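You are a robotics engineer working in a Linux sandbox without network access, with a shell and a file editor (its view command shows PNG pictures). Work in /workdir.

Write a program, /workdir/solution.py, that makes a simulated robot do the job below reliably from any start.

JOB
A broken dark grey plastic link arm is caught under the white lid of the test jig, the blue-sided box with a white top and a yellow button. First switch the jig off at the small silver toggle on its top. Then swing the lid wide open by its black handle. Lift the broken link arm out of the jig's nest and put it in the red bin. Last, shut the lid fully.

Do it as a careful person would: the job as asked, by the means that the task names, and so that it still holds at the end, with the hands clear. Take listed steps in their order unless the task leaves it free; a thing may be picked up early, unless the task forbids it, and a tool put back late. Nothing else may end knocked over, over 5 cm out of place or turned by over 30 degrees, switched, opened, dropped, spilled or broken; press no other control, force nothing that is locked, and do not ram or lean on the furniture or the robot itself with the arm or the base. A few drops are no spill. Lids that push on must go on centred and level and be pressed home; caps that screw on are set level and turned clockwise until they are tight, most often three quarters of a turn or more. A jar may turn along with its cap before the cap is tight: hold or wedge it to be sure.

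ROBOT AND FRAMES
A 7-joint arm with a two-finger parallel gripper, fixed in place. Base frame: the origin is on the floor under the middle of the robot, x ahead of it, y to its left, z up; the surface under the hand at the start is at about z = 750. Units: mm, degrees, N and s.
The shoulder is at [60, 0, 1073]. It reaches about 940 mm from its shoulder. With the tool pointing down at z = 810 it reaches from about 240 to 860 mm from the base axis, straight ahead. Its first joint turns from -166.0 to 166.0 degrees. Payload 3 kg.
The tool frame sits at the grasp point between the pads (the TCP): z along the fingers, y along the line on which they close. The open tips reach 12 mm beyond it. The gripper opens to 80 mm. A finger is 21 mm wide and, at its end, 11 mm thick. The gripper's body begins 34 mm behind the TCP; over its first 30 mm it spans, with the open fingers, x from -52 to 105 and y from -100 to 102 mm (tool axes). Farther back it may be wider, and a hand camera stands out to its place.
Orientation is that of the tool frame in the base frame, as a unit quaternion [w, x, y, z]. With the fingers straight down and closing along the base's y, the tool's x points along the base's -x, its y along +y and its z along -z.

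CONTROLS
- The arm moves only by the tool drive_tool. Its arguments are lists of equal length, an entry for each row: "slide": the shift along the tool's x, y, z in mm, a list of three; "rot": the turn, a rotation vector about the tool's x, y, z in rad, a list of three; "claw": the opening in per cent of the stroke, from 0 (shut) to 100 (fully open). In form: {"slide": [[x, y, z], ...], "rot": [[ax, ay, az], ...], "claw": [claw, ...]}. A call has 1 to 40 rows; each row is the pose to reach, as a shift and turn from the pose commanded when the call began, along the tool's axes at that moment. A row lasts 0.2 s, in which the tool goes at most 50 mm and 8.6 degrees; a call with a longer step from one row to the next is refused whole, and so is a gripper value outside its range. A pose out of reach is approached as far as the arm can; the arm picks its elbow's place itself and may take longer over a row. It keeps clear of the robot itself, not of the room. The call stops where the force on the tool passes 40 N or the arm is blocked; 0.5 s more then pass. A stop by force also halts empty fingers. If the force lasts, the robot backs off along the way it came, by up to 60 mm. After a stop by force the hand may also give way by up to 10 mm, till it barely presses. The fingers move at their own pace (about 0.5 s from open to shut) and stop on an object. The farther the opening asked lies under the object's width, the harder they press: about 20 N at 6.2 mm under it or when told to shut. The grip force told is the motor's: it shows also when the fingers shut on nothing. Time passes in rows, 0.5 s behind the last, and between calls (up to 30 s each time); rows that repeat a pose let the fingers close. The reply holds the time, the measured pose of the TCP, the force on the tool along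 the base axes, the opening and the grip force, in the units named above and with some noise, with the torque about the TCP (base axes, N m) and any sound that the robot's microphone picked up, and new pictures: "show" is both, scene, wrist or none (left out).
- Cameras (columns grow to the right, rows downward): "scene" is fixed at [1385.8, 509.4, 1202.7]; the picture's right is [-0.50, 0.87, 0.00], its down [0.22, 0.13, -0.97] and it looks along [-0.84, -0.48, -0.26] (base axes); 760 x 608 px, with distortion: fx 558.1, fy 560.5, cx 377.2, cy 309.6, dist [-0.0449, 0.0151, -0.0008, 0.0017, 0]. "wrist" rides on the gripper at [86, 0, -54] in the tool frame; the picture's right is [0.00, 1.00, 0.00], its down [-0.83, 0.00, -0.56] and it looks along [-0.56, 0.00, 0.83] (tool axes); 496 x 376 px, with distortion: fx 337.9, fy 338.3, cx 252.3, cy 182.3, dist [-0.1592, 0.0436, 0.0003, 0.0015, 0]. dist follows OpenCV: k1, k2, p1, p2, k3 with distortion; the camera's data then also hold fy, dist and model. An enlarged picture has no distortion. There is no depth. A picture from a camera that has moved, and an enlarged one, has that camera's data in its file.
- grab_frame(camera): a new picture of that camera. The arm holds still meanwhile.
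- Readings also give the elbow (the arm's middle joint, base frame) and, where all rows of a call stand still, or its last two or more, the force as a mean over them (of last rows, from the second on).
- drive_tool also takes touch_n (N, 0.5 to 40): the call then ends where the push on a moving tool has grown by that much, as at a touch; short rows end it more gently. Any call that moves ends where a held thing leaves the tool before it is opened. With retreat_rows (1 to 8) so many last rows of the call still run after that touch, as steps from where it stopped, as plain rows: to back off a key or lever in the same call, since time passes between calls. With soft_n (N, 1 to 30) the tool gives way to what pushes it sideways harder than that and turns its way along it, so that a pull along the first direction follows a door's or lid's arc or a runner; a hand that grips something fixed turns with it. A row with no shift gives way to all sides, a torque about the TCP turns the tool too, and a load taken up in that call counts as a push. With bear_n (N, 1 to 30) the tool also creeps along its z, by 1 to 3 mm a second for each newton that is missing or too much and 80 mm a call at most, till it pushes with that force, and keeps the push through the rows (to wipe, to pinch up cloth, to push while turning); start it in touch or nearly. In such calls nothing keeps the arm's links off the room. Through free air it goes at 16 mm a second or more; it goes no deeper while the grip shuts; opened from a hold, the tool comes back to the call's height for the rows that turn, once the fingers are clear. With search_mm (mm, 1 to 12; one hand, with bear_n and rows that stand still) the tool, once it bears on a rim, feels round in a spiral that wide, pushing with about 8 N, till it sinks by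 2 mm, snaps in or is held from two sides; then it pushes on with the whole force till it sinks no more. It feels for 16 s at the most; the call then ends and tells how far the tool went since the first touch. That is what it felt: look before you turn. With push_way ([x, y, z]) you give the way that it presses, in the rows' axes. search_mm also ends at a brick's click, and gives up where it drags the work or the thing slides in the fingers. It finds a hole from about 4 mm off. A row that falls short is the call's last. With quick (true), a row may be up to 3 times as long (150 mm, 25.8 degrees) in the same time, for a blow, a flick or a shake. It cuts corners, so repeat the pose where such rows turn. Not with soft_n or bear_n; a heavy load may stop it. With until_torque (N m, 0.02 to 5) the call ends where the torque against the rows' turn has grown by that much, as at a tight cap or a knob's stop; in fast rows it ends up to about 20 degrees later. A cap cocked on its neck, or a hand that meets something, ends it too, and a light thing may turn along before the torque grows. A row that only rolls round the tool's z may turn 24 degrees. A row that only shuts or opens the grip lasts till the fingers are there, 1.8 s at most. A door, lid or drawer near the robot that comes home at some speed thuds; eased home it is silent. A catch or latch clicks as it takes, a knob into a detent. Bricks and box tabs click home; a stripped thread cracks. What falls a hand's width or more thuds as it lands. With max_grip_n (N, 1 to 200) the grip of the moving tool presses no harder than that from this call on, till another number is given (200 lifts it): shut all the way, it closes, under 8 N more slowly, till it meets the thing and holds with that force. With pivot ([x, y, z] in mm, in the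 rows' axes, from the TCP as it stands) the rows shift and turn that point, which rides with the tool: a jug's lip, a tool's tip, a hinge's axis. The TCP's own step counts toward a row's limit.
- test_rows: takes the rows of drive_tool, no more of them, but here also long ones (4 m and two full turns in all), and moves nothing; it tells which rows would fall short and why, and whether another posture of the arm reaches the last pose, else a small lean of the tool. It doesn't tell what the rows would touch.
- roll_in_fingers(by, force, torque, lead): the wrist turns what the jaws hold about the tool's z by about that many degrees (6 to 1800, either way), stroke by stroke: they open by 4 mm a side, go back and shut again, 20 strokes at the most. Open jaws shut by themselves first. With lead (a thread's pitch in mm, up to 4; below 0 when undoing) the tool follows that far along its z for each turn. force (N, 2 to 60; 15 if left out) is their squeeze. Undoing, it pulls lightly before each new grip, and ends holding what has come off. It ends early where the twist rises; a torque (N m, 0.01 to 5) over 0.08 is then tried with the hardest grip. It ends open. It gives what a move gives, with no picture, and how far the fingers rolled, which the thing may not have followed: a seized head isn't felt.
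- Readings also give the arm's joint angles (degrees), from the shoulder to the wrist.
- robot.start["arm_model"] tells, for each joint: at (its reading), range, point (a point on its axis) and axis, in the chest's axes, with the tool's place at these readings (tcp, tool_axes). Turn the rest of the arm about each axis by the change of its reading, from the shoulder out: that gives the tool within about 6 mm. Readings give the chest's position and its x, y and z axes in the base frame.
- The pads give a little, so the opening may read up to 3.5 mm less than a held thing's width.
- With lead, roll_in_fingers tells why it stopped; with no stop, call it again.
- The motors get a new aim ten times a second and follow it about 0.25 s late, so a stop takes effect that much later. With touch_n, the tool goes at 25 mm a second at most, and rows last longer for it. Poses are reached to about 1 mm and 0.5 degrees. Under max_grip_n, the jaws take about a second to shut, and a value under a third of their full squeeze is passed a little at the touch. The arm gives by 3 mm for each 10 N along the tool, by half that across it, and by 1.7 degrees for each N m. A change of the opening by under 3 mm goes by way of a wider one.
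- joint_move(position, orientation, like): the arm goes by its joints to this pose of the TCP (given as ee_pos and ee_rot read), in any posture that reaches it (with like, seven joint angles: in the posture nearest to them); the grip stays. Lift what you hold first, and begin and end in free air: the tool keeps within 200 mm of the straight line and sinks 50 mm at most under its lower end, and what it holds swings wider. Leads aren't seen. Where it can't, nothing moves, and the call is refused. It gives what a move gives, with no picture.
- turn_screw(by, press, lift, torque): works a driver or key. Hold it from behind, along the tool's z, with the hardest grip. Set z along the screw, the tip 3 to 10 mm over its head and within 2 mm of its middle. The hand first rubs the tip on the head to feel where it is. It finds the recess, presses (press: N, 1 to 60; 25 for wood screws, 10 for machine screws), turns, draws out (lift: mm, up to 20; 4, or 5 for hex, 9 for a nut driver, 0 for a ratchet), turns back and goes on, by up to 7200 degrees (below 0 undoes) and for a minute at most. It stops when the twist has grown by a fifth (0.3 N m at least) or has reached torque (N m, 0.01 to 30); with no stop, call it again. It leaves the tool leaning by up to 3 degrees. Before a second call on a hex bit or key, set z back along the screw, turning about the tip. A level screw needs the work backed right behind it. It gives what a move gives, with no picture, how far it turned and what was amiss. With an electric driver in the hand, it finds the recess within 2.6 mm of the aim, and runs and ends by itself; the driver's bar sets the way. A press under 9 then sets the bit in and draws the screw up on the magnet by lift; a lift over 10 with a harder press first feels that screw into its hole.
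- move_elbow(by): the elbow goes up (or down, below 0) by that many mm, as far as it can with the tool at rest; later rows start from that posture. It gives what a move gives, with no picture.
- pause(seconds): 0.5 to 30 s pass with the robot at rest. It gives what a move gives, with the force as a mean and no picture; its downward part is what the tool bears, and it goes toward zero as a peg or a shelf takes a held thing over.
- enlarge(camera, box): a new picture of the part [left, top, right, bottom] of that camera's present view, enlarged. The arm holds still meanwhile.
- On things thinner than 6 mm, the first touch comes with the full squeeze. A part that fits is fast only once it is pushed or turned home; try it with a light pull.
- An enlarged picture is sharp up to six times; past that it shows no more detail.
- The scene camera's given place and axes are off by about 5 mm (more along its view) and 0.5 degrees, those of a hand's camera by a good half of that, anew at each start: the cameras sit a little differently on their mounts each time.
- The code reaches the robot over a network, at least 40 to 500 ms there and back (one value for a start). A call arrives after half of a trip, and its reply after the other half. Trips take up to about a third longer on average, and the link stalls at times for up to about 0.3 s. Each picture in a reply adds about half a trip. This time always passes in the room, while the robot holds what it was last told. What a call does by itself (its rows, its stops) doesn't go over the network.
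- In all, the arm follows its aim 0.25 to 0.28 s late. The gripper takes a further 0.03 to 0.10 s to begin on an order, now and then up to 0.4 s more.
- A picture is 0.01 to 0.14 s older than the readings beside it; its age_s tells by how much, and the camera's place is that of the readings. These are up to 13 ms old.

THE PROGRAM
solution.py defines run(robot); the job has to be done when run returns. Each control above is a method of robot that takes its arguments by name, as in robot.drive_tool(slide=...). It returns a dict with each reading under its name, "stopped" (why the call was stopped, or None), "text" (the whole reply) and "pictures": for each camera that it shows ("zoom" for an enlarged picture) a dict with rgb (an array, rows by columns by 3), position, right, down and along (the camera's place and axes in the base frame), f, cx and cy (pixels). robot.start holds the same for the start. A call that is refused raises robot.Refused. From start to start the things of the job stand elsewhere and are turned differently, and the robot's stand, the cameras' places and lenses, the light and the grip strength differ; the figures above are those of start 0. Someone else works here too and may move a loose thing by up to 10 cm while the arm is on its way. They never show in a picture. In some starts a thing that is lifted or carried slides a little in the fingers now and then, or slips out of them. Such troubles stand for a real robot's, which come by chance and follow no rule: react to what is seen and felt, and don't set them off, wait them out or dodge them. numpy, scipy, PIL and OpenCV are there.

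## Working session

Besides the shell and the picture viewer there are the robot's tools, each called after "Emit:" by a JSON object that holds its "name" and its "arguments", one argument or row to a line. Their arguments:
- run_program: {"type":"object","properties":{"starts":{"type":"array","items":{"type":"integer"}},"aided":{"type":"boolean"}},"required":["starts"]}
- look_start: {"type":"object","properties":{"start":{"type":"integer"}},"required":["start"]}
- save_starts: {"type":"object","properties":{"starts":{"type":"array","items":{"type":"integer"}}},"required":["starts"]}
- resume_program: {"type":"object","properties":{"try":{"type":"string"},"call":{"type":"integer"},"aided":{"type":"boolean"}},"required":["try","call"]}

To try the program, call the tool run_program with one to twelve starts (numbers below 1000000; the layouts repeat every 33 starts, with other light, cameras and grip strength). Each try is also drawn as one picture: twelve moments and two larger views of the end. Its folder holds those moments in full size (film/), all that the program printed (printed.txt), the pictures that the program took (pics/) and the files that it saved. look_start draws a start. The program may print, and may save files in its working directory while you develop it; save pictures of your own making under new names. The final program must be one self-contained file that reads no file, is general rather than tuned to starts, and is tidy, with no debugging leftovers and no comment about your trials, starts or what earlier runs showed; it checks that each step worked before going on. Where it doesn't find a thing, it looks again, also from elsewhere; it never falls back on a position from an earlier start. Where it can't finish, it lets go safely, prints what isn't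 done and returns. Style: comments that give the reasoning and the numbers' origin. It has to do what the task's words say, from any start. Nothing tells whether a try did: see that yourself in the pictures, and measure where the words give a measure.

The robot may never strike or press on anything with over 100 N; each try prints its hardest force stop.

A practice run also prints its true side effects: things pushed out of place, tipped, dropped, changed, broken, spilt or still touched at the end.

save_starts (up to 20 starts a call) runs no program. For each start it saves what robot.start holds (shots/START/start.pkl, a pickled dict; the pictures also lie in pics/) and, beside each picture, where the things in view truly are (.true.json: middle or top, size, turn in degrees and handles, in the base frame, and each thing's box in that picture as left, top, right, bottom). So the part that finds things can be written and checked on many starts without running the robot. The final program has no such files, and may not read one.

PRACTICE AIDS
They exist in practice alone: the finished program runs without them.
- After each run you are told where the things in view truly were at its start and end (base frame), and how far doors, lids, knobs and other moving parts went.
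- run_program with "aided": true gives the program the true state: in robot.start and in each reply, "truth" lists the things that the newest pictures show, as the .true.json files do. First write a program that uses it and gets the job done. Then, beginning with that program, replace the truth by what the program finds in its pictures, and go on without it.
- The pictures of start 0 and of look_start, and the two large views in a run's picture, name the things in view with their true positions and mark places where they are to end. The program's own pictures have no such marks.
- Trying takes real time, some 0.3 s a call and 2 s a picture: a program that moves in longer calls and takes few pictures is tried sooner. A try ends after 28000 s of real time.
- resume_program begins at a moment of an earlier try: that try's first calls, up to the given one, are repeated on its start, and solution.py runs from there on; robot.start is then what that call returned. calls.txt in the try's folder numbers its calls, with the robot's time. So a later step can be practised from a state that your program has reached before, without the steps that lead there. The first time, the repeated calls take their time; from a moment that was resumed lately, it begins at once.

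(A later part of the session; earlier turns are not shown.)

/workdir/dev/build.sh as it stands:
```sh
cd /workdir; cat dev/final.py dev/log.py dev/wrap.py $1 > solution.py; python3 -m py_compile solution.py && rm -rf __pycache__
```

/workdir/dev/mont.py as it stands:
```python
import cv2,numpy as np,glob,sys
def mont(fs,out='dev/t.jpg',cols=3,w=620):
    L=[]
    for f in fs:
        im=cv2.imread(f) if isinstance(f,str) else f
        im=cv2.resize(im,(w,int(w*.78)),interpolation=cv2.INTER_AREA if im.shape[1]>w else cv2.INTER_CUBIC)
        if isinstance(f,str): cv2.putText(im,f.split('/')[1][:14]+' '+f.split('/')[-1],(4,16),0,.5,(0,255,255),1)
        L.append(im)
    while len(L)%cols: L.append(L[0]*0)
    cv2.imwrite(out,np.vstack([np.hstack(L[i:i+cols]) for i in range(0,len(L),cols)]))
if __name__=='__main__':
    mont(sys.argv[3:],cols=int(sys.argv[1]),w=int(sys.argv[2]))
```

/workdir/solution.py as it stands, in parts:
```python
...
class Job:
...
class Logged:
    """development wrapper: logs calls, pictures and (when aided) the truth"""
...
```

```bash
cd /workdir && cat > dev/lg.sh <<'EOF'
sed -e 's/the force on the tool changed.*/TOUCH/' -e "s/\['out of reach.*/OOR/" runs/$1/calls_log.txt | cut -c1-${2:-215}
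EOF
sh dev/lg.sh 011_start7 | sed -n '/pick_link/,$p' | head -60; for s in 6 7 9 10 11 13; do echo == $s; grep -E "picture.*(bin_link|search_link|lay_link)" runs/011_start$s/calls_log.txt | tail -1 | cut -c1-200; done
```

```text
81.7 pick_link 27  [557.0, -470.4, 938.6] F [-0.4, -0.1, 0.5] gap 39.9 0.1 j [-49, 25, 4, 110, 41, 29, -79]  
89.9 pick_link 35 {'touch_n': 4} [557.8, -470.9, 801.4] F [0.0, 0.3, -0.6] gap 39.9 0.1 j [-52, 42, 9, 105, 52, 19, -93]  
91.3 pick_link 2 {'max_grip_n': 200} [557.8, -470.8, 801.5] F [-0.4, -0.1, 0.3] gap 18.0 23.0 j [-52, 42, 9, 105, 52, 19, -93]  
  # pick_link -> True lid 102.8 jig ([668.9, -475.6, 785.4], 0.1) bin ([791.3, 388.9, 750.0], 172.4)
93.6 carry_link 7  [557.2, -470.6, 862.0] F [0.5, 0.0, -0.5] gap 18.0 23.4 j [-50, 34, 6, 108, 48, 23, -87]  
96.1 carry_link 8  [382.6, -476.9, 920.2] F [0.8, -0.6, -0.4] gap 18.0 22.9 j [-38, 17, -18, 121, 8, 43, -61]  
100.5 carry_link 18  [384.0, 17.9, 918.7] F [0.3, 0.4, -0.7] gap 18.0 22.4 j [-6, -24, 11, 169, 8, 34, -2]  
108.8 carry_link 37  [367.9, 163.6, 983.9] F [0.0, 0.3, 0.2] gap 18.0 23.1 j [40, -29, -13, 161, -8, 48, -144]  
  # carry_link -> None lid 102.8 jig ([668.9, -475.6, 785.4], 0.1) bin ([791.3, 388.9, 750.0], 172.4)
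113.6 lay_link_in_bin 19  [805.3, 436.0, 985.9] F [0.5, 0.9, -1.0] gap 18.0 23.3 j [32, 55, -6, 56, 26, 45, -168]  
  picture 10 lay_link_in_bin wrist [('switch', -22.0, '', ''), ('er lid', 101.9, '', ''), ('nk arm', [788.0, 448.0, 955.0], 159.0, 56), ('ct bin', [790.0, 391.0, 812.0], 172.0, 0)]
115.6 lay_link_in_bin 2  [807.7, 441.7, 962.7] F [-0.6, -0.5, -1.5] gap 18.0 22.5 j [31, 58, -5, 53, 26, 45, -168]  
123.6 lay_link_in_bin 34 {'touch_n': 4} [807.0, 442.0, 827.9] F [-0.2, -0.7, 1.4] gap 18.0 23.1 j [31, 72, -3, 48, 28, 36, -172]  
125.0 lay_link_in_bin 2  [807.1, 441.7, 828.0] F [0.8, -0.2, -0.3] gap 40.2 0.0 j [31, 72, -3, 48, 28, 36, -172]  
127.7 lay_link_in_bin 9  [807.4, 441.0, 985.4] F [-0.6, 0.4, -0.2] gap 40.2 0.2 j [32, 57, -6, 53, 27, 47, -168]  
129.2 lay_link_in_bin 2  [807.3, 441.1, 985.1] F [-1.1, 1.1, -1.5] gap 80.0 0.0 j [32, 57, -6, 53, 27, 47, -168]  
  # lay_link_in_bin -> None lid 102.8 jig ([668.9, -475.6, 785.4], 0.1) bin ([789.8, 393.2, 750.0], 172.5)
  picture 11 bin_link wrist [('switch', -22.0, '', ''), ('er lid', 101.9, '', ''), ('nk arm', [798.0, 451.0, 762.0], 167.0, 0), ('ct bin', [790.0, 391.0, 813.0], 172.0, 0)]
  # bin_link -> None lid 102.8 jig ([668.9, -475.6, 785.4], 0.1) bin ([789.8, 393.2, 750.0], 172.5)
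135.9 shut_lid 23  [522.7, -125.7, 1060.9] F [0.5, -0.1, 0.3] gap 80.0 0.2 j [21, -13, -35, 132, -9, 59, -113]  
137.1 shut_lid 0 {'by': 150} [522.8, -125.5, 1060.8] F [0.1, -0.8, 0.6] gap 80.0 0.1 j [21, -13, -35, 132, -9, 59, -113]  OOR
140.6 look_at_lid 13  [630.2, -441.0, 1007.1] F [-1.0, -1.3, 0.3] gap 80.0 0.0 j [0, 34, -41, 96, 1, 43, -124]  
  picture 12 look_at_lid wrist [('switch', -22.0, '', ''), ('er lid', 101.9, '', ''), ('nk arm', [798.0, 451.0, 762.0], 167.0, 0), ('ct bin', [790.0, 391.0, 813.0], 172.0, 0)]
  # look_at_lid ->  lid 102.8 jig ([668.9, -475.6, 785.4], 0.1) bin ([789.8, 393.2, 750.0], 172.5)
143.2 grip_handle 6  [735.6, -446.2, 939.1] F [0.8, 0.4, -1.3] gap 20.1 0.2 j [-12, 68, -36, 43, 0, 72, -121]  
146.3 grip_handle 11 {'touch_n': 4} [726.9, -464.8, 911.7] F [0.0, -0.6, 1.8] gap 20.1 0.1 j [-14, 69, -35, 44, -1, 69, -121] stopped in row 11: TOUCH
149.1 grip_handle 2 {'max_grip_n': 10} [726.5, -464.7, 910.4] F [-3.3, 2.9, -0.8] gap 7.5 11.3 j [-13, 69, -35, 45, -1, 69, -121]  
151.2 grip_handle 2  [727.1, -465.2, 910.9] F [0.8, -0.5, 0.2] gap 12.0 0.0 j [-14, 69, -35, 44, -1, 69, -121]  
152.6 grip_handle 3 {'touch_n': 4} [725.8, -468.6, 904.6] F [-0.2, -0.6, -0.2] gap 12.0 0.2 j [-14, 70, -35, 43, -1, 69, -121]  
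154.1 grip_handle 2  [725.2, -468.7, 905.3] F [0.6, -0.4, 1.0] gap 7.9 16.6 j [-14, 70, -35, 43, -1, 69, -120]  
  # grip_handle -> 0.15656685911453533 lid 102.8 jig ([668.9, -475.6, 785.4], 0.1) bin ([789.8, 393.2, 750.0], 172.5)
163.0 swing 40 {'touch_n': 20} [562.7, -469.2, 845.1] F [4.2, -2.4, -1.7] gap 7.9 16.8 j [-13, 42, -30, 105, 5, 26, -129]  
  # swing -> True lid 4.4 jig ([668.9, -475.6, 785.4], 0.1) bin ([789.8, 393.2, 750.0], 172.5)
165.2 swing 19 {'touch_n': 6} [561.6, -469.5, 841.8] F [1.2, 0.5, -1.8] gap 7.8 16.8 j [-13, 42, -30, 106, 6, 25, -129] stopped in row 7: TOUCH
  # swing -> False lid 2.7 jig ([668.9, -475.6, 785.4], 0.1) bin ([789.8, 393.2, 750.0], 172.5)
167.7 swing 16 {'touch_n': 6} [560.9, -469.6, 839.8] F [0.0, -0.1, 0.6] gap 7.8 17.2 j [-14, 42, -29, 106, 6, 25, -130] stopped in row 8: TOUCH
  # swing -> False lid 1.6 jig ([668.9, -475.6, 785.4], 0.1) bin ([789.8, 393.2, 750.0], 172.5)
169.5 swing 14 {'touch_n': 6} [560.9, -469.6, 839.8] F [0.2, 0.0, 1.0] gap 7.8 16.5 j [-14, 42, -29, 106, 6, 25, -130] stopped in row 4: TOUCH
  # swing -> False lid 1.6 jig ([668.9, -475.6, 785.4], 0.1) bin ([789.8, 393.2, 750.0], 172.5)
171.1 shut_lid 2  [560.3, -470.3, 839.6] F [-0.6, -0.7, -0.1] gap 21.8 0.0 j [-14, 42, -29, 106, 6, 25, -130]  
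173.1 shut_lid 6  [559.0, -452.7, 886.9] F [-0.5, 0.1, -0.4] gap 21.8 0.0 j [-11, 35, -32, 109, 3, 28, -128]  
178.8 look_at_lid 24  [506.6, -512.1, 971.3] F [0.4, 0.0, -0.3] gap 79.6 0.1 j [-16, 35, -40, 93, 26, 62, -64]  
  picture 13 look_at_lid wrist [('switch', -22.0, '', ''), ('er lid', -0.0, '', ''), ('nk arm', [798.0, 451.0, 762.0], 167.0, 0), ('ct bin', [790.0, 391.0, 813.0], 172.0, 0)]
  # look_at_lid ->  lid 0.0 jig ([668.9, -475.6, 785.4], 0.1) bin ([789.8, 393.2, 750.0], 172.5)
  # shut_lid -> None lid 0.0 jig ([668.9, -475.6, 785.4], 0.1) bin ([789.8, 393.2, 750.0], 172.5)
== 6
  picture 11 bin_link wrist [('er lid', 102.7, '', ''), ('nk arm', [809.0, 388.0, 762.0], 171.0, 0), ('ct bin', [804.0, 359.0, 813.0], 175.0, 0)]
== 7
  picture 11 bin_link wrist [('switch', -22.0, '', ''), ('er lid', 101.9, '', ''), ('nk arm', [798.0, 451.0, 762.0], 167.0, 0), ('ct bin', [790.0, 391.0, 813.0], 172.0, 0)]
== 9
  picture 11 bin_link wrist [('switch', -22.0, '', ''), ('er lid', 103.5, '', ''), ('nk arm', [858.0, 324.0, 763.0], -102.0, 90), ('ct bin', [832.0, 349.0, 813.0], -149.0, 0)]
== 10
  picture 11 bin_link wrist [('er lid', 100.4, '', ''), ('nk arm', [797.0, 356.0, 762.0], 136.0, 0), ('ct bin', [786.0, 328.0, 813.0], -180.0, 0)]
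== 11
  picture 11 bin_link wrist [('switch', -22.0, '', ''), ('er lid', 102.5, '', ''), ('nk arm', [825.0, 425.0, 762.0], 159.0, 0), ('ct bin', [805.0, 365.0, 813.0], -3.0, 0)]
== 13
  picture 11 bin_link wrist [('switch', -22.0, '', ''), ('er lid', 102.2, '', ''), ('nk arm', [843.0, 341.0, 762.0], -123.0, 0), ('ct bin', [813.0, 357.0, 813.0], 15.0, 0)]
```

```bash
cd /workdir && cat > dev/drop.py <<'EOF'


# ---- development: lets the link go at a chosen row of the carry, to exercise the recovery
import os
def _next_k():
    d='/workdir/dev/ks'
    for f in sorted(os.listdir(d)):
        try: os.rename(d+'/'+f,'/workdir/dev/ks_used/'+f); return [int(x) for x in f.split('_')[1:]]
        except OSError: pass
    return []
_K={'k':None,'n':0,'job':None}
_init=Job.__init__
def _i(self,robot):
    _init(self,robot); _K['job']=self
    seed=int(robot.start['pictures']['wrist']['rgb'].astype(np.int64).sum())
    _K['k']=list(KS[seed%len(KS)]); print('drop rows',_K['k'])
Job.__init__=_i
_ga=Logged.__getattr__
def _g(s,name):
    f=_ga(s,name)
    if name!='drive_tool': return f
    def call(**kw):
        job=_K['job']
        if job and job.held is not None and _K['k'] and kw['claw'][0]==0:
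            n=len(kw['claw']); i=_K['k'][0]-_K['n']
            if i<n-3 or i<0:
                i=max(i,0); kw['claw']=[40.0 if i<=j<i+2 else 0.0 for j in range(n)]
                print('dropped at row',_K['k'].pop(0),'of call',s.tag,n,i); _K['n']=0
            else: _K['n']+=n
        return f(**kw)
    return call
Logged.__getattr__=_g
EOF
sed -i '/^import os/,/^    return \[\]/d' dev/drop.py
cat > dev/bd.sh <<'EOF'
# usage: sh dev/bd.sh "[(3,),(10,)]"
cd /workdir; (echo; echo "KS=$1"; cat dev/drop.py) > /tmp/drop_k.py; sh dev/build.sh /tmp/drop_k.py
EOF
sh dev/bd.sh "[(1,),(2,),(3,),(8,),(9,),(10,),(11,)]"; tail -32 solution.py | head -12
```

```text
_trace(Job,'survey confirm_bin measure_jig look_at_lid switch_off grip_handle swing open_lid shut_lid bin_link search_link pick_link carry_link lay_link_in_bin let_go'.split())
def run(robot):
    r=Logged(robot)
    try: _run(r)
    finally: r.save()

KS=[(1,),(2,),(3,),(8,),(9,),(10,),(11,)]


# ---- development: lets the link go at a chosen row of the carry, to exercise the recovery
_K={'k':None,'n':0,'job':None}
_init=Job.__init__
```

Emit:
{"name": "run_program", "arguments": {
  "starts": [14,15,16,17],
  "aided": true
}}

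```text
start 14: the program ran to its end; ended at 127 s after 51 calls; force stops 2, the hardest at 53 N; side effects: none; picture: runs/012_start14/film.png
truly, at the start (base frame, mm): pad tester switch middle [594.0, -578.0, 799.0], turned to 22.0 degrees (shut -22.0, open 22.0); tester lid middle [610.0, -475.0, 814.0], turned to 11.8 degrees (shut 0.0, open 105.0); broken link arm middle [593.0, -470.0, 793.0], turned 0.0 degrees; reject bin middle [831.0, 408.0, 812.0], turned 1.0 degrees; empty pulp tray middle [565.0, -230.0, 801.0], turned -88.0 degrees
truly, at the end (base frame, mm): pad tester switch middle [582.0, -578.0, 799.0], turned to -22.0 degrees (shut -22.0, open 22.0); tester lid middle [685.0, -475.0, 860.0], turned to 102.4 degrees (shut 0.0, open 105.0); broken link arm middle [589.0, -468.0, 797.0], turned 8.0 degrees; reject bin middle [831.0, 408.0, 812.0], turned 1.0 degrees; test button middle [530.0, -578.0, 794.0], slid to -0.0 (shut 0.0, open 4.0); empty pulp tray middle [565.0, -230.0, 801.0], turned -88.0 degrees; speed dial middle [828.0, -485.0, 825.0], turned to 0.0 degrees (shut -120.0, open 120.0); wide cable end middle [607.0, -684.0, 754.0], turned 141.0 degrees; direction switch middle [834.0, -542.0, 824.0], turned to 22.0 degrees (shut -22.0, open 22.0); start button middle [825.0, -382.0, 819.0], slid to -0.0 (shut 0.0, open 4.0); small cable end middle [644.0, -700.0, 753.0], turned 131.0 degrees; wide cable end middle [675.0, -687.0, 754.0], turned 125.0 degrees; emergency stop knob middle [845.0, -608.0, 840.0], slid to 0.0 (shut 0.0, open 8.0); wide cable end middle [740.0, -671.0, 754.0], turned 111.0 degrees; small cable end middle [707.0, -705.0, 753.0], turned 115.0 degrees; loose lead end middle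 [654.0, -736.0, 754.0]
truly, parts that move: pad tester switch turns from -22 (shut) to 22 (open) degrees: 22 at the start, -22 to 22 on the way, -22 at the end; tester lid turns from 0 (shut) to 105 (open) degrees: 11.8 at the start, 11.7 to 102.4 on the way, 102.4 at the end; check scale tare button slides from 0 (shut) to 2 (open) mm: -0 at the start, -0 to -0 on the way, -0 at the end; swivel collar turns from -90 (shut) to 90 (open) degrees: -0 at the start, -0 to -0 on the way, -0 at the end; lead tester switch turns from -22 (shut) to 22 (open) degrees: -22 at the start, -22 to -22 on the way, -22 at the end; test button slides from 0 (shut) to 4 (open) mm: -0 at the start, -0 to -0 on the way, -0 at the end; speed dial turns from -120 (shut) to 120 (open) degrees: 0 at the start, 0 to 0 on the way, 0 at the end; stop button slides from 0 (shut) to 4 (open) mm: -0 at the start, -0 to -0 on the way, -0 at the end
drop rows [8]
dropped at row 8 of call carry_link 8 1
raise carry_link Slipped() [ 386. -475.  920.] 89.4
Stopped: a move was cut short: stopped in row 4: the force on the tool passed its limit at 53 N (the readings are from after the stop); the commanded pose is now the measured one. Not done: put the link in the red bin, shut the lid.

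start 15: the program ran to its end; ended at 189 s after 75 calls; force stops 0; side effects: none; picture: runs/012_start15/film.png
truly, at the start (base frame, mm): pad tester switch middle [594.0, -578.0, 799.0], turned to 22.0 degrees (shut -22.0, open 22.0); tester lid middle [610.0, -475.0, 814.0], turned to 11.8 degrees (shut 0.0, open 105.0); broken link arm middle [593.0, -470.0, 793.0], turned 0.0 degrees; reject bin middle [848.0, 318.0, 812.0], turned -98.0 degrees; empty pulp tray middle [565.0, -230.0, 801.0], turned -88.0 degrees
truly, at the end (base frame, mm): pad tester switch middle [582.0, -578.0, 799.0], turned to -22.0 degrees (shut -22.0, open 22.0); tester lid middle [608.0, -475.0, 801.0], turned to -0.0 degrees (shut 0.0, open 105.0); reject bin middle [848.0, 318.0, 812.0], turned -98.0 degrees; test button middle [530.0, -578.0, 794.0], slid to -0.0 (shut 0.0, open 4.0); wide cable end middle [607.0, -684.0, 754.0], turned 141.0 degrees; small cable end middle [644.0, -700.0, 753.0], turned 131.0 degrees; wide cable end middle [675.0, -687.0, 754.0], turned 125.0 degrees; empty pulp tray middle [565.0, -230.0, 801.0], turned -88.0 degrees; loose lead end middle [655.0, -736.0, 754.0]; speed dial middle [828.0, -485.0, 825.0], turned to 0.0 degrees (shut -120.0, open 120.0); small cable end middle [707.0, -705.0, 753.0], turned 115.0 degrees; wide cable end middle [740.0, -671.0, 754.0], turned 111.0 degrees; direction switch middle [834.0, -542.0, 824.0], turned to 22.0 degrees (shut -22.0, open 22.0); loose lead end middle [674.0, -743.0, 754.0]; stop button middle [825.0, -428.0, 819.0], slid to -0.0 (shut 0.0, open 4.0); emergency stop knob middle [845.0, -608.0, 840.0], slid to 0.0 (shut 0.0, open 8.0)
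truly, parts that move: pad tester switch turns from -22 (shut) to 22 (open) degrees: 22 at the start, -22 to 22 on the way, -22 at the end; tester lid turns from 0 (shut) to 105 (open) degrees: 11.8 at the start, -0 to 103.1 on the way, -0 at the end; check scale tare button slides from 0 (shut) to 2 (open) mm: -0 at the start, -0 to -0 on the way, -0 at the end; swivel collar turns from -90 (shut) to 90 (open) degrees: -0 at the start, -0 to -0 on the way, -0 at the end; lead tester switch turns from -22 (shut) to 22 (open) degrees: -22 at the start, -22 to -22 on the way, -22 at the end; test button slides from 0 (shut) to 4 (open) mm: -0 at the start, -0 to -0 on the way, -0 at the end; speed dial turns from -120 (shut) to 120 (open) degrees: 0 at the start, 0 to 0 on the way, 0 at the end; stop button slides from 0 (shut) to 4 (open) mm: -0 at the start, -0 to -0 on the way, -0 at the end
drop rows [11]
dropped at row 11 of call carry_link 8 4
raise carry_link Slipped() [ 386. -476.  920.] 87.7
Done: the jig is off, the link is in the red bin and the lid is shut.

start 16: the program ran to its end; ended at 185 s after 76 calls; force stops 0; side effects: none; picture: runs/012_start16/film.png
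truly, at the start (base frame, mm): pad tester switch middle [594.0, -478.0, 799.0], turned to 22.0 degrees (shut -22.0, open 22.0); tester lid middle [610.0, -375.0, 814.0], turned to 11.8 degrees (shut 0.0, open 105.0); broken link arm middle [593.0, -370.0, 793.0], turned 0.0 degrees; reject bin middle [793.0, 449.0, 812.0], turned 172.0 degrees; empty pulp tray middle [565.0, -130.0, 801.0], turned -88.0 degrees; check scale tare button middle [499.0, 70.0, 769.0], slid to -0.0 (shut 0.0, open 2.0); check scale middle [585.0, 125.0, 759.0], turned -90.0 degrees
truly, at the end (base frame, mm): pad tester switch middle [582.0, -478.0, 799.0], turned to -22.0 degrees (shut -22.0, open 22.0); tester lid middle [608.0, -375.0, 801.0], turned to -0.0 degrees (shut 0.0, open 105.0); reject bin middle [793.0, 449.0, 813.0], turned 172.0 degrees; test button middle [530.0, -478.0, 794.0], slid to -0.0 (shut 0.0, open 4.0); wide cable end middle [607.0, -584.0, 754.0], turned 141.0 degrees; small cable end middle [644.0, -600.0, 753.0], turned 131.0 degrees; wide cable end middle [675.0, -587.0, 754.0], turned 125.0 degrees; empty pulp tray middle [565.0, -130.0, 801.0], turned -88.0 degrees; loose lead end middle [654.0, -636.0, 754.0]; speed dial middle [828.0, -385.0, 825.0], turned to 0.0 degrees (shut -120.0, open 120.0); small cable end middle [707.0, -605.0, 753.0], turned 115.0 degrees; direction switch middle [834.0, -442.0, 824.0], turned to 22.0 degrees (shut -22.0, open 22.0); wide cable end middle [740.0, -571.0, 754.0], turned 111.0 degrees; stop button middle [825.0, -328.0, 819.0], slid to -0.0 (shut 0.0, open 4.0); loose lead end middle [674.0, -644.0, 754.0]; start button middle [825.0, -282.0, 819.0], slid to -0.0 (shut 0.0, open 4.0)
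truly, parts that move: pad tester switch turns from -22 (shut) to 22 (open) degrees: 22 at the start, -22 to 22 on the way, -22 at the end; tester lid turns from 0 (shut) to 105 (open) degrees: 11.8 at the start, -0 to 103.8 on the way, -0 at the end; check scale tare button slides from 0 (shut) to 2 (open) mm: -0 at the start, -0 to -0 on the way, -0 at the end; test button slides from 0 (shut) to 4 (open) mm: -0 at the start, -0 to -0 on the way, -0 at the end; swivel collar turns from -90 (shut) to 90 (open) degrees: -0 at the start, -0 to -0 on the way, -0 at the end; lead tester switch turns from -22 (shut) to 22 (open) degrees: -22 at the start, -22 to -22 on the way, -22 at the end; start button slides from 0 (shut) to 4 (open) mm: -0 at the start, -0 to -0 on the way, -0 at the end; speed dial turns from -120 (shut) to 120 (open) degrees: 0 at the start, 0 to 0 on the way, 0 at the end
drop rows [11]
dropped at row 11 of call carry_link 8 4
raise carry_link Slipped() [ 385. -375.  920.] 85.1
raise lay_link_in_bin Slipped() [818. 479. 896.] 136.5
Done: the jig is off, the link is in the red bin and the lid is shut.

start 17: the program ran to its end; ended at 189 s after 73 calls; force stops 0; side effects: none; picture: runs/012_start17/film.png
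truly, at the start (base frame, mm): pad tester switch middle [594.0, -578.0, 799.0], turned to 22.0 degrees (shut -22.0, open 22.0); tester lid middle [610.0, -475.0, 814.0], turned to 11.8 degrees (shut 0.0, open 105.0); broken link arm middle [593.0, -470.0, 793.0], turned 0.0 degrees; reject bin middle [828.0, 360.0, 812.0], turned -148.0 degrees; check scale tare button middle [499.0, -30.0, 769.0], slid to -0.0 (shut 0.0, open 2.0); empty pulp tray middle [565.0, -230.0, 801.0], turned -88.0 degrees; check scale middle [585.0, 25.0, 759.0], turned -90.0 degrees
truly, at the end (base frame, mm): pad tester switch middle [582.0, -578.0, 799.0], turned to -22.0 degrees (shut -22.0, open 22.0); tester lid middle [608.0, -475.0, 801.0], turned to -0.0 degrees (shut 0.0, open 105.0); reject bin middle [828.0, 360.0, 813.0], turned -148.0 degrees; test button middle [530.0, -578.0, 794.0], slid to -0.0 (shut 0.0, open 4.0); wide cable end middle [607.0, -684.0, 754.0], turned 141.0 degrees; small cable end middle [644.0, -700.0, 753.0], turned 131.0 degrees; wide cable end middle [675.0, -687.0, 754.0], turned 125.0 degrees; empty pulp tray middle [565.0, -230.0, 801.0], turned -88.0 degrees; loose lead end middle [655.0, -736.0, 754.0]; speed dial middle [828.0, -485.0, 825.0], turned to 0.0 degrees (shut -120.0, open 120.0); small cable end middle [707.0, -705.0, 753.0], turned 115.0 degrees; wide cable end middle [740.0, -671.0, 754.0], turned 111.0 degrees; direction switch middle [834.0, -542.0, 824.0], turned to 22.0 degrees (shut -22.0, open 22.0); loose lead end middle [674.0, -743.0, 754.0]; stop button middle [825.0, -428.0, 819.0], slid to -0.0 (shut 0.0, open 4.0); emergency stop knob middle [845.0, -608.0, 840.0], slid to 0.0 (shut 0.0, open 8.0)
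truly, parts that move: pad tester switch turns from -22 (shut) to 22 (open) degrees: 22 at the start, -22 to 22 on the way, -22 at the end; tester lid turns from 0 (shut) to 105 (open) degrees: 11.8 at the start, -0 to 102.6 on the way, -0 at the end; check scale tare button slides from 0 (shut) to 2 (open) mm: -0 at the start, -0 to -0 on the way, -0 at the end; swivel collar turns from -90 (shut) to 90 (open) degrees: -0 at the start, -0 to -0 on the way, -0 at the end; lead tester switch turns from -22 (shut) to 22 (open) degrees: -22 at the start, -22 to -22 on the way, -22 at the end; test button slides from 0 (shut) to 4 (open) mm: -0 at the start, -0 to -0 on the way, -0 at the end; speed dial turns from -120 (shut) to 120 (open) degrees: 0 at the start, 0 to 0 on the way, 0 at the end; stop button slides from 0 (shut) to 4 (open) mm: -0 at the start, -0 to -0 on the way, -0 at the end
drop rows [2]
dropped at row 2 of call carry_link 7 2
raise carry_link Slipped() [ 561. -472.  863.] 88.1
raise lay_link_in_bin Slipped() [876. 340. 972.] 138.7
Done: the jig is off, the link is in the red bin and the lid is shut.
```

```bash
cd /workdir && sh dev/lg.sh 012_start14 260 | sed -n '/pick_link/,$p' | head -60
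```

```text
75.7 pick_link 27  [559.5, -469.9, 939.7] F [-0.2, -0.6, 0.0] gap 40.8 0.0 j [-47, 25, 2, 110, 42, 30, -79]  
83.7 pick_link 35 {'touch_n': 4} [559.5, -469.1, 801.8] F [0.0, 0.4, -0.1] gap 40.8 0.1 j [-51, 42, 9, 105, 52, 18, -92]  
85.0 pick_link 2 {'max_grip_n': 200} [559.6, -469.1, 801.8] F [-0.3, -0.1, -0.2] gap 18.0 37.1 j [-51, 42, 9, 105, 52, 18, -92]  
  # pick_link -> True lid 103.2 jig ([670.8, -475.3, 785.2], -0.0) bin ([834.1, 407.9, 750.0], 1.0)
87.1 carry_link 7  [559.2, -470.0, 862.3] F [-0.6, -0.4, -1.1] gap 18.0 37.2 j [-49, 34, 6, 108, 48, 23, -86]  
89.4 carry_link 8  [385.7, -474.3, 921.0] F [-0.8, 0.6, -0.2] gap 0.3 28.7 j [-38, 17, -18, 121, 8, 43, -61]  
  # raise carry_link Slipped()
91.1 search_link 5  [384.6, -475.2, 985.5] F [-0.6, 0.6, -1.0] gap 80.1 0.0 j [-37, 11, -20, 119, 5, 51, -59]  
94.4 search_link 13  [421.3, -458.0, 1056.7] F [-0.4, -0.6, 0.5] gap 80.1 0.0 j [-26, 15, -18, 103, -27, 78, -59]  
  picture 10 search_link wrist [('switch', -22.0, '', ''), ('er lid', 102.4, '', ''), ('nk arm', [589.0, -469.0, 797.0], 6.0, 42), ('ct bin', [831.0, 408.0, 812.0], 1.0, 0)]
99.7 search_link 8  [623.3, -446.3, 1012.2] F [-0.1, 0.5, 0.6] gap 80.1 0.0 j [-22, 44, -12, 65, -24, 84, -66]  
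  picture 11 search_link wrist [('switch', -22.0, '', ''), ('er lid', 102.4, '', ''), ('nk arm', [589.0, -469.0, 797.0], 6.0, 42), ('ct bin', [831.0, 408.0, 812.0], 1.0, 0)]
  # search_link -> ([588.1, -468.6, 796.2], 8.0) lid 103.2 jig ([670.8, -475.3, 785.2], -0.0) bin ([834.1, 407.9, 750.0], 1.0)
105.1 pick_link 20  [556.8, -473.5, 939.7] F [0.5, -1.0, 0.4] gap 39.9 0.0 j [-55, 27, 9, 107, 38, 34, -84]  
113.1 pick_link 35 {'touch_n': 4} [555.9, -472.7, 801.8] F [0.4, 0.8, 0.6] gap 39.9 0.0 j [-58, 42, 14, 104, 44, 23, -95]  
114.4 pick_link 2 {'max_grip_n': 200} [555.9, -472.7, 801.8] F [-1.7, 0.2, -0.1] gap 24.0 36.8 j [-58, 42, 14, 104, 44, 23, -95]  
115.5 pick_link 2  [556.0, -472.7, 801.8] F [0.9, -0.2, 0.0] gap 39.8 0.1 j [-58, 42, 14, 104, 44, 23, -95]  
  # pick_link -> False lid 103.2 jig ([670.8, -475.3, 785.2], -0.0) bin ([834.1, 407.9, 750.0], 1.0)
116.8 search_link 11  [556.0, -475.1, 803.2] F [1.8, -3.9, -1.6] gap 67.1 0.1 j [-57, 42, 13, 104, 43, 23, -95] stopped in row 4: the force on the tool passed its limit at 53 N (the readings are from after the stop); the c ['stops so far: 1, the hardest at 53 
  # raise search_link Unfinished('a move was cut short: stopped in row 4: the force on the tool passed its limit at 53 N (the readings are from after the stop); the commanded pose is now the measured one')
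  # raise bin_link Unfinished('a move was cut short: stopped in row 4: the force on the tool passed its limit at 53 N (the readings are from after the stop); the commanded pose is now the measured one')
123.2 let_go 2  [556.0, -475.1, 803.2] F [0.1, 0.5, 0.9] gap 67.1 0.1 j [-57, 42, 13, 104, 43, 23, -95]  ['stops so far: 1, the hardest at 53 N']
124.5 let_go 5  [553.2, -474.9, 807.6] F [-0.2, -0.5, -0.5] gap 68.2 0.1 j [-58, 42, 14, 105, 44, 23, -95] stopped in row 3: the force on the tool passed its limit at 40 N (the readings are from after the stop); the c ['stops so far: 2, the hardest at 53 N']
127.2 let_go 10  [552.7, -472.8, 983.4] F [0.4, -0.1, -0.4] gap 80.0 0.0 j [-55, 22, 9, 108, 36, 38, -81]  ['stops so far: 2, the hardest at 53 N']
  # let_go -> None lid 103.2 jig ([670.8, -475.3, 785.2], -0.0) bin ([834.1, 407.9, 750.0], 1.0)
```

View /workdir/runs/012_start14/film.png

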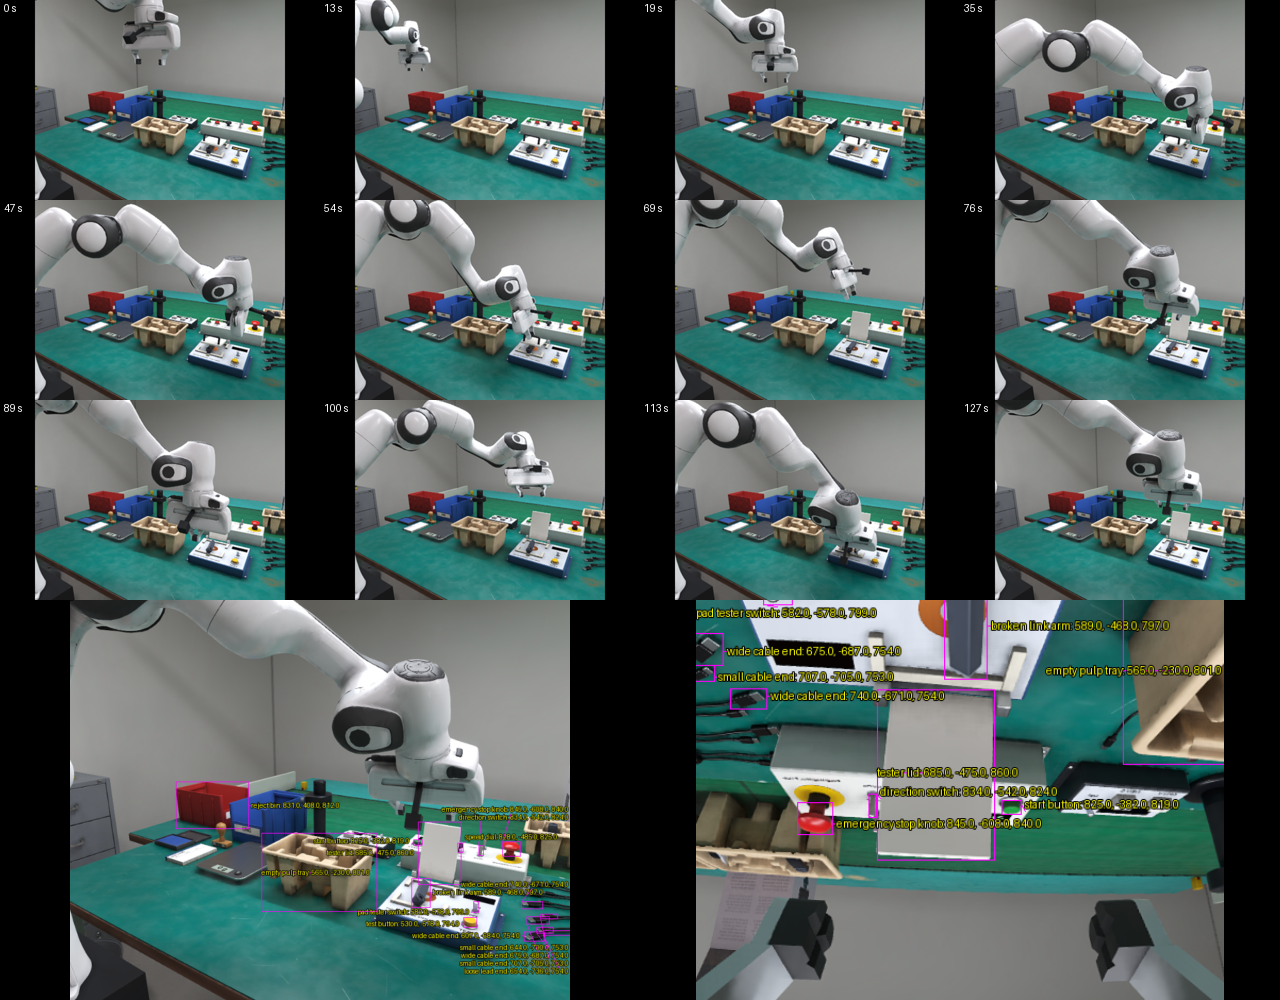

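```bash
cd /workdir && ls runs/012_start14/pics | grep png; python3 dev/mont.py 2 700 $(ls runs/012_start14/pics/*wrist.png | tail -3) $(ls runs/012_start15/pics/*wrist.png | sed -n 13p); for s in 15 16 17; do echo == $s; sh dev/lg.sh 012_start$s 200 | sed -n '/raise carry_link/,/# bin_link/p' | grep -v "^[0-9.]* carry" ; done
```

```text
000_scene.png
000_wrist.png
002_wrist.png
005_wrist.png
007_wrist.png
010_wrist.png
015_wrist.png
018_wrist.png
020_wrist.png
031_wrist.png
041_wrist.png
042_wrist.png
054_wrist.png
057_wrist.png
== 15
  # raise carry_link Slipped()
89.3 search_link 5  [384.6, -476.0, 985.1] F [-0.2, 0.2, 0.7] gap 79.9 0.1 j [-51, 10, -5, 119, 1, 51, -56]  
92.5 search_link 13  [420.6, -459.5, 1058.2] F [-0.1, -0.1, 0.0] gap 79.9 0.1 j [-40, 15, -3, 102, -31, 80, -57]  
  picture 10 search_link wrist [('switch', -22.0, '', ''), ('er lid', 102.4, '', ''), ('nk arm', [417.0, -509.0, 758.0], -26.0, 0), ('ct bin', [848.0, 318.0, 812.0], -98.0, 0)]
97.0 search_link 5  [453.7, -493.7, 977.8] F [0.5, 0.1, 0.8] gap 79.9 0.2 j [-41, 27, -2, 95, -32, 74, -55]  
  picture 11 search_link wrist [('switch', -22.0, '', ''), ('er lid', 102.4, '', ''), ('nk arm', [417.0, -509.0, 758.0], -26.0, 0), ('ct bin', [848.0, 318.0, 812.0], -98.0, 0)]
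  # search_link -> ([418.2, -510.9, 761.0], -26.0) lid 103.0 jig ([670.5, -476.4, 785.2], -0.1) bin ([852.9, 315.3, 750.0], 262.7)
102.5 pick_link 21  [392.0, -498.1, 940.0] F [0.4, -0.7, 0.2] gap 39.6 0.1 j [-59, 14, 2, 126, 15, 29, -43]  
111.6 pick_link 40 {'touch_n': 4} [392.0, -498.6, 770.4] F [-0.4, 0.8, -0.1] gap 39.6 0.2 j [-62, 36, 7, 122, 21, 10, -52]  
113.1 pick_link 4 {'touch_n': 4} [392.3, -498.8, 766.5] F [0.2, 0.5, 0.0] gap 39.6 0.1 j [-62, 37, 7, 122, 21, 9, -52]  
114.3 pick_link 2 {'max_grip_n': 200} [392.3, -498.7, 766.5] F [1.0, -0.1, 0.5] gap 18.2 39.3 j [-62, 37, 7, 122, 21, 9, -52]  
  # pick_link -> True lid 103.0 jig ([670.5, -476.4, 785.2], -0.1) bin ([852.9, 315.3, 750.0], 262.7)
  # carry_link -> None lid 103.0 jig ([670.5, -476.4, 785.2], -0.1) bin ([852.9, 315.3, 750.0], 262.7)
134.6 lay_link_in_bin 18  [850.7, 305.9, 984.0] F [-0.3, -0.5, -0.6] gap 18.2 39.1 j [18, 54, 7, 54, -6, 52, -183]  
  picture 12 lay_link_in_bin wrist [('switch', -22.0, '', ''), ('er lid', 102.4, '', ''), ('nk arm', [843.0, 301.0, 952.0], -151.0, 54), ('ct bin', [848.0, 318.0, 812.0], -98.0, 0)]
136.2 lay_link_in_bin 3  [844.5, 306.0, 952.5] F [0.0, -0.2, -0.3] gap 18.2 38.9 j [17, 54, 7, 60, -7, 47, -183]  
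141.7 lay_link_in_bin 23 {'touch_n': 4} [844.1, 305.9, 861.5] F [0.5, -0.1, 0.3] gap 18.2 39.3 j [17, 62, 7, 60, -8, 39, -182]  
142.9 lay_link_in_bin 2  [844.1, 305.9, 861.5] F [0.4, 0.1, 0.1] gap 39.9 0.1 j [17, 62, 7, 60, -8, 39, -182]  
145.2 lay_link_in_bin 8  [844.0, 305.5, 985.5] F [-0.2, 0.0, -0.1] gap 39.9 0.1 j [18, 52, 6, 58, -6, 50, -183]  
146.4 lay_link_in_bin 2  [844.0, 305.4, 985.7] F [1.0, -0.2, 0.5] gap 80.1 0.1 j [18, 52, 6, 58, -6, 50, -183]  
  # lay_link_in_bin -> None lid 103.0 jig ([670.5, -476.4, 785.2], -0.1) bin ([846.2, 315.7, 750.0], 263.0)
  picture 13 bin_link wrist [('switch', -22.0, '', ''), ('er lid', 102.4, '', ''), ('nk arm', [883.0, 289.0, 763.0], -159.0, 90), ('ct bin', [848.0, 318.0, 812.0], -98.0, 0)]
  # bin_link -> None lid 103.0 jig ([670.5, -476.4, 785.2], -0.1) bin ([846.2, 315.7, 750.0], 263.0)
== 16
  # raise carry_link Slipped()
86.7 search_link 5  [383.0, -375.7, 985.1] F [0.4, -1.3, -0.7] gap 79.9 0.0 j [-36, -2, -13, 135, 0, 47, -49]  
90.1 search_link 14  [420.0, -354.7, 1058.3] F [0.5, -0.7, -0.4] gap 79.9 0.1 j [-29, 2, -5, 119, -31, 77, -53]  
  picture 10 search_link wrist [('switch', -22.0, '', ''), ('er lid', 102.6, '', ''), ('nk arm', [452.0, -368.0, 776.0], 18.0, 22), ('ct bin', [793.0, 449.0, 812.0], 172.0, 0)]
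94.3 search_link 5  [486.8, -344.5, 977.8] F [-0.3, -0.3, 0.0] gap 79.9 0.1 j [-27, 14, -3, 115, -32, 69, -50]  
  picture 11 search_link wrist [('switch', -22.0, '', ''), ('er lid', 102.6, '', ''), ('nk arm', [452.0, -368.0, 776.0], 18.0, 22), ('ct bin', [793.0, 449.0, 812.0], 172.0, 0)]
  # search_link -> ([454.7, -365.8, 761.0], 16.0) lid 103.2 jig ([670.1, -374.1, 785.2], 0.1) bin ([787.3, 450.6, 750.0], 171.9)
98.5 pick_link 15  [428.7, -374.9, 940.1] F [-0.3, -0.1, -0.7] gap 40.0 0.1 j [-42, 5, -5, 135, 24, 36, -83]  
107.6 pick_link 40 {'touch_n': 4} [428.7, -374.0, 771.2] F [-0.6, 0.2, -0.8] gap 40.0 0.1 j [-48, 29, 4, 131, 42, 17, -101]  
109.0 pick_link 4 {'touch_n': 4} [427.8, -374.7, 766.4] F [-0.6, 0.1, 0.8] gap 40.0 0.0 j [-48, 30, 4, 131, 43, 16, -102]  
110.2 pick_link 2 {'max_grip_n': 200} [427.6, -375.1, 766.6] F [-0.2, -0.2, 1.0] gap 18.3 20.6 j [-49, 30, 4, 131, 43, 16, -102]  
  # pick_link -> True lid 103.2 jig ([670.1, -374.1, 785.2], 0.1) bin ([787.3, 450.6, 750.0], 171.9)
  # carry_link -> None lid 103.2 jig ([670.1, -374.1, 785.2], 0.1) bin ([787.3, 450.6, 750.0], 171.9)
130.4 lay_link_in_bin 19  [800.6, 468.5, 985.3] F [0.4, -0.4, 0.2] gap 18.3 20.8 j [28, 56, 8, 55, -9, 39, -150]  
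  picture 12 lay_link_in_bin wrist [('switch', -22.0, '', ''), ('er lid', 102.6, '', ''), ('nk arm', [776.0, 466.0, 975.0], -175.0, 24), ('ct bin', [793.0, 449.0, 812.0], 172.0, 0)]
132.1 lay_link_in_bin 4  [817.8, 477.4, 964.8] F [0.4, 0.3, -1.2] gap 18.3 20.9 j [28, 60, 7, 56, -10, 24, -149]  
136.5 lay_link_in_bin 27 {'touch_n': 4} [818.6, 479.9, 896.2] F [0.0, 1.3, -0.4] gap 0.0 16.6 j [29, 68, 6, 52, -12, 20, -148] stopped in row 19: the held thing left the tool; the commanded pose is no
  # raise lay_link_in_bin Slipped()
138.5 search_link 6  [817.1, 479.5, 983.7] F [-0.3, 0.2, -1.3] gap 79.6 0.1 j [28, 58, 8, 56, -12, 26, -148]  
140.1 search_link 5  [778.2, 471.1, 1056.8] F [0.2, -0.6, -0.1] gap 79.6 0.1 j [34, 47, 2, 62, -20, 42, -146]  
  picture 13 search_link wrist [('switch', -22.0, '', ''), ('er lid', 102.6, '', ''), ('nk arm', [806.0, 517.0, 762.0], -174.0, 0), ('ct bin', [793.0, 449.0, 813.0], 172.0, 0)]
143.7 search_link 4  [767.5, 508.6, 977.3] F [-0.3, -0.2, -1.0] gap 79.6 0.1 j [36, 55, 2, 59, -22, 37, -144]  
  picture 14 search_link wrist [('switch', -22.0, '', ''), ('er lid', 102.6, '', ''), ('nk arm', [806.0, 517.0, 762.0], -174.0, 0), ('ct bin', [793.0, 449.0, 813.0], 172.0, 0)]
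  # search_link -> ([807.1, 517.0, 761.0], 6.0) lid 103.2 jig ([670.1, -374.1, 785.2], 0.1) bin ([793.7, 452.0, 750.0], 172.1)
  # bin_link -> None lid 103.2 jig ([670.1, -374.1, 785.2], 0.1) bin ([793.7, 452.0, 750.0], 172.1)
== 17
  # raise carry_link Slipped()
90.4 search_link 8  [560.2, -471.9, 985.8] F [-0.1, 0.4, 0.5] gap 79.4 0.1 j [-52, 22, 6, 108, 36, 34, -74]  
95.4 search_link 21  [591.8, -447.6, 1057.5] F [0.7, 0.2, -0.4] gap 79.4 0.0 j [-25, 36, -9, 70, -26, 87, -65]  
  picture 10 search_link wrist [('switch', -22.0, '', ''), ('er lid', 102.0, '', ''), ('nk arm', [594.0, -471.0, 793.0], 1.0, 0), ('ct bin', [828.0, 360.0, 812.0], -148.0, 0)]
99.9 search_link 4  [638.5, -447.1, 1012.8] F [0.0, -0.5, 0.2] gap 79.4 0.1 j [-25, 48, -8, 58, -25, 88, -66]  
  picture 11 search_link wrist [('switch', -22.0, '', ''), ('er lid', 102.0, '', ''), ('nk arm', [594.0, -471.0, 793.0], 1.0, 0), ('ct bin', [828.0, 360.0, 812.0], -148.0, 0)]
  # search_link -> ([593.9, -470.2, 796.7], -5.0) lid 102.8 jig ([670.0, -476.2, 785.7], -0.1) bin ([828.8, 359.0, 750.0], 212.5)
105.9 pick_link 22  [562.0, -467.1, 940.2] F [0.3, -0.5, 0.0] gap 39.3 0.0 j [-57, 26, 14, 112, 33, 24, -69]  
113.9 pick_link 35 {'touch_n': 4} [562.5, -467.7, 803.9] F [0.9, -0.6, 0.6] gap 39.3 0.1 j [-60, 43, 19, 108, 38, 12, -80]  
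115.6 pick_link 2 {'max_grip_n': 200} [562.5, -467.7, 803.5] F [0.1, -0.2, -0.6] gap 18.1 42.4 j [-60, 43, 20, 107, 38, 12, -80]  
  # pick_link -> True lid 102.8 jig ([670.0, -476.2, 785.7], -0.1) bin ([828.8, 359.0, 750.0], 212.5)
  # carry_link -> None lid 102.8 jig ([670.0, -476.2, 785.7], -0.1) bin ([828.8, 359.0, 750.0], 212.5)
137.1 lay_link_in_bin 19  [874.8, 339.7, 985.0] F [0.2, -0.2, 0.2] gap 18.1 42.7 j [26, 57, -4, 56, -28, 35, -166]  
  picture 12 lay_link_in_bin wrist [('switch', -22.0, '', ''), ('er lid', 102.0, '', ''), ('nk arm', [878.0, 328.0, 953.0], -113.0, 70), ('ct bin', [828.0, 360.0, 812.0], -148.0, 0)]
138.7 lay_link_in_bin 2  [875.1, 339.0, 972.5] F [0.5, -0.4, 0.3] gap 0.0 33.2 j [26, 58, -4, 56, -28, 34, -166]  ['heard: thud']
  # raise lay_link_in_bin Slipped()
139.8 search_link 2  [875.0, 340.2, 986.1] F [0.5, -0.3, -0.3] gap 79.4 0.0 j [26, 57, -4, 56, -28, 35, -166]  
142.4 search_link 9  [835.3, 337.6, 1057.9] F [1.3, 0.2, 0.1] gap 79.4 0.2 j [26, 43, -1, 68, -18, 38, -146]  
  picture 13 search_link wrist [('switch', -22.0, '', ''), ('er lid', 102.0, '', ''), ('nk arm', [856.0, 319.0, 762.0], 50.0, 0), ('ct bin', [828.0, 360.0, 813.0], -148.0, 0)]
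147.2 search_link 4  [814.9, 314.9, 976.3] F [-0.3, -0.4, 0.3] gap 79.4 0.1 j [28, 42, -6, 82, -20, 26, -142]  
  picture 14 search_link wrist [('switch', -22.0, '', ''), ('er lid', 102.0, '', ''), ('nk arm', [856.0, 319.0, 762.0], 50.0, 0), ('ct bin', [828.0, 360.0, 813.0], -148.0, 0)]
  # search_link -> ([856.0, 317.5, 761.0], 49.0) lid 102.8 jig ([670.0, -476.2, 785.7], -0.1) bin ([829.6, 359.0, 750.0], 211.4)
  # bin_link -> None lid 102.8 jig ([670.0, -476.2, 785.7], -0.1) bin ([829.6, 359.0, 750.0], 211.4)
```

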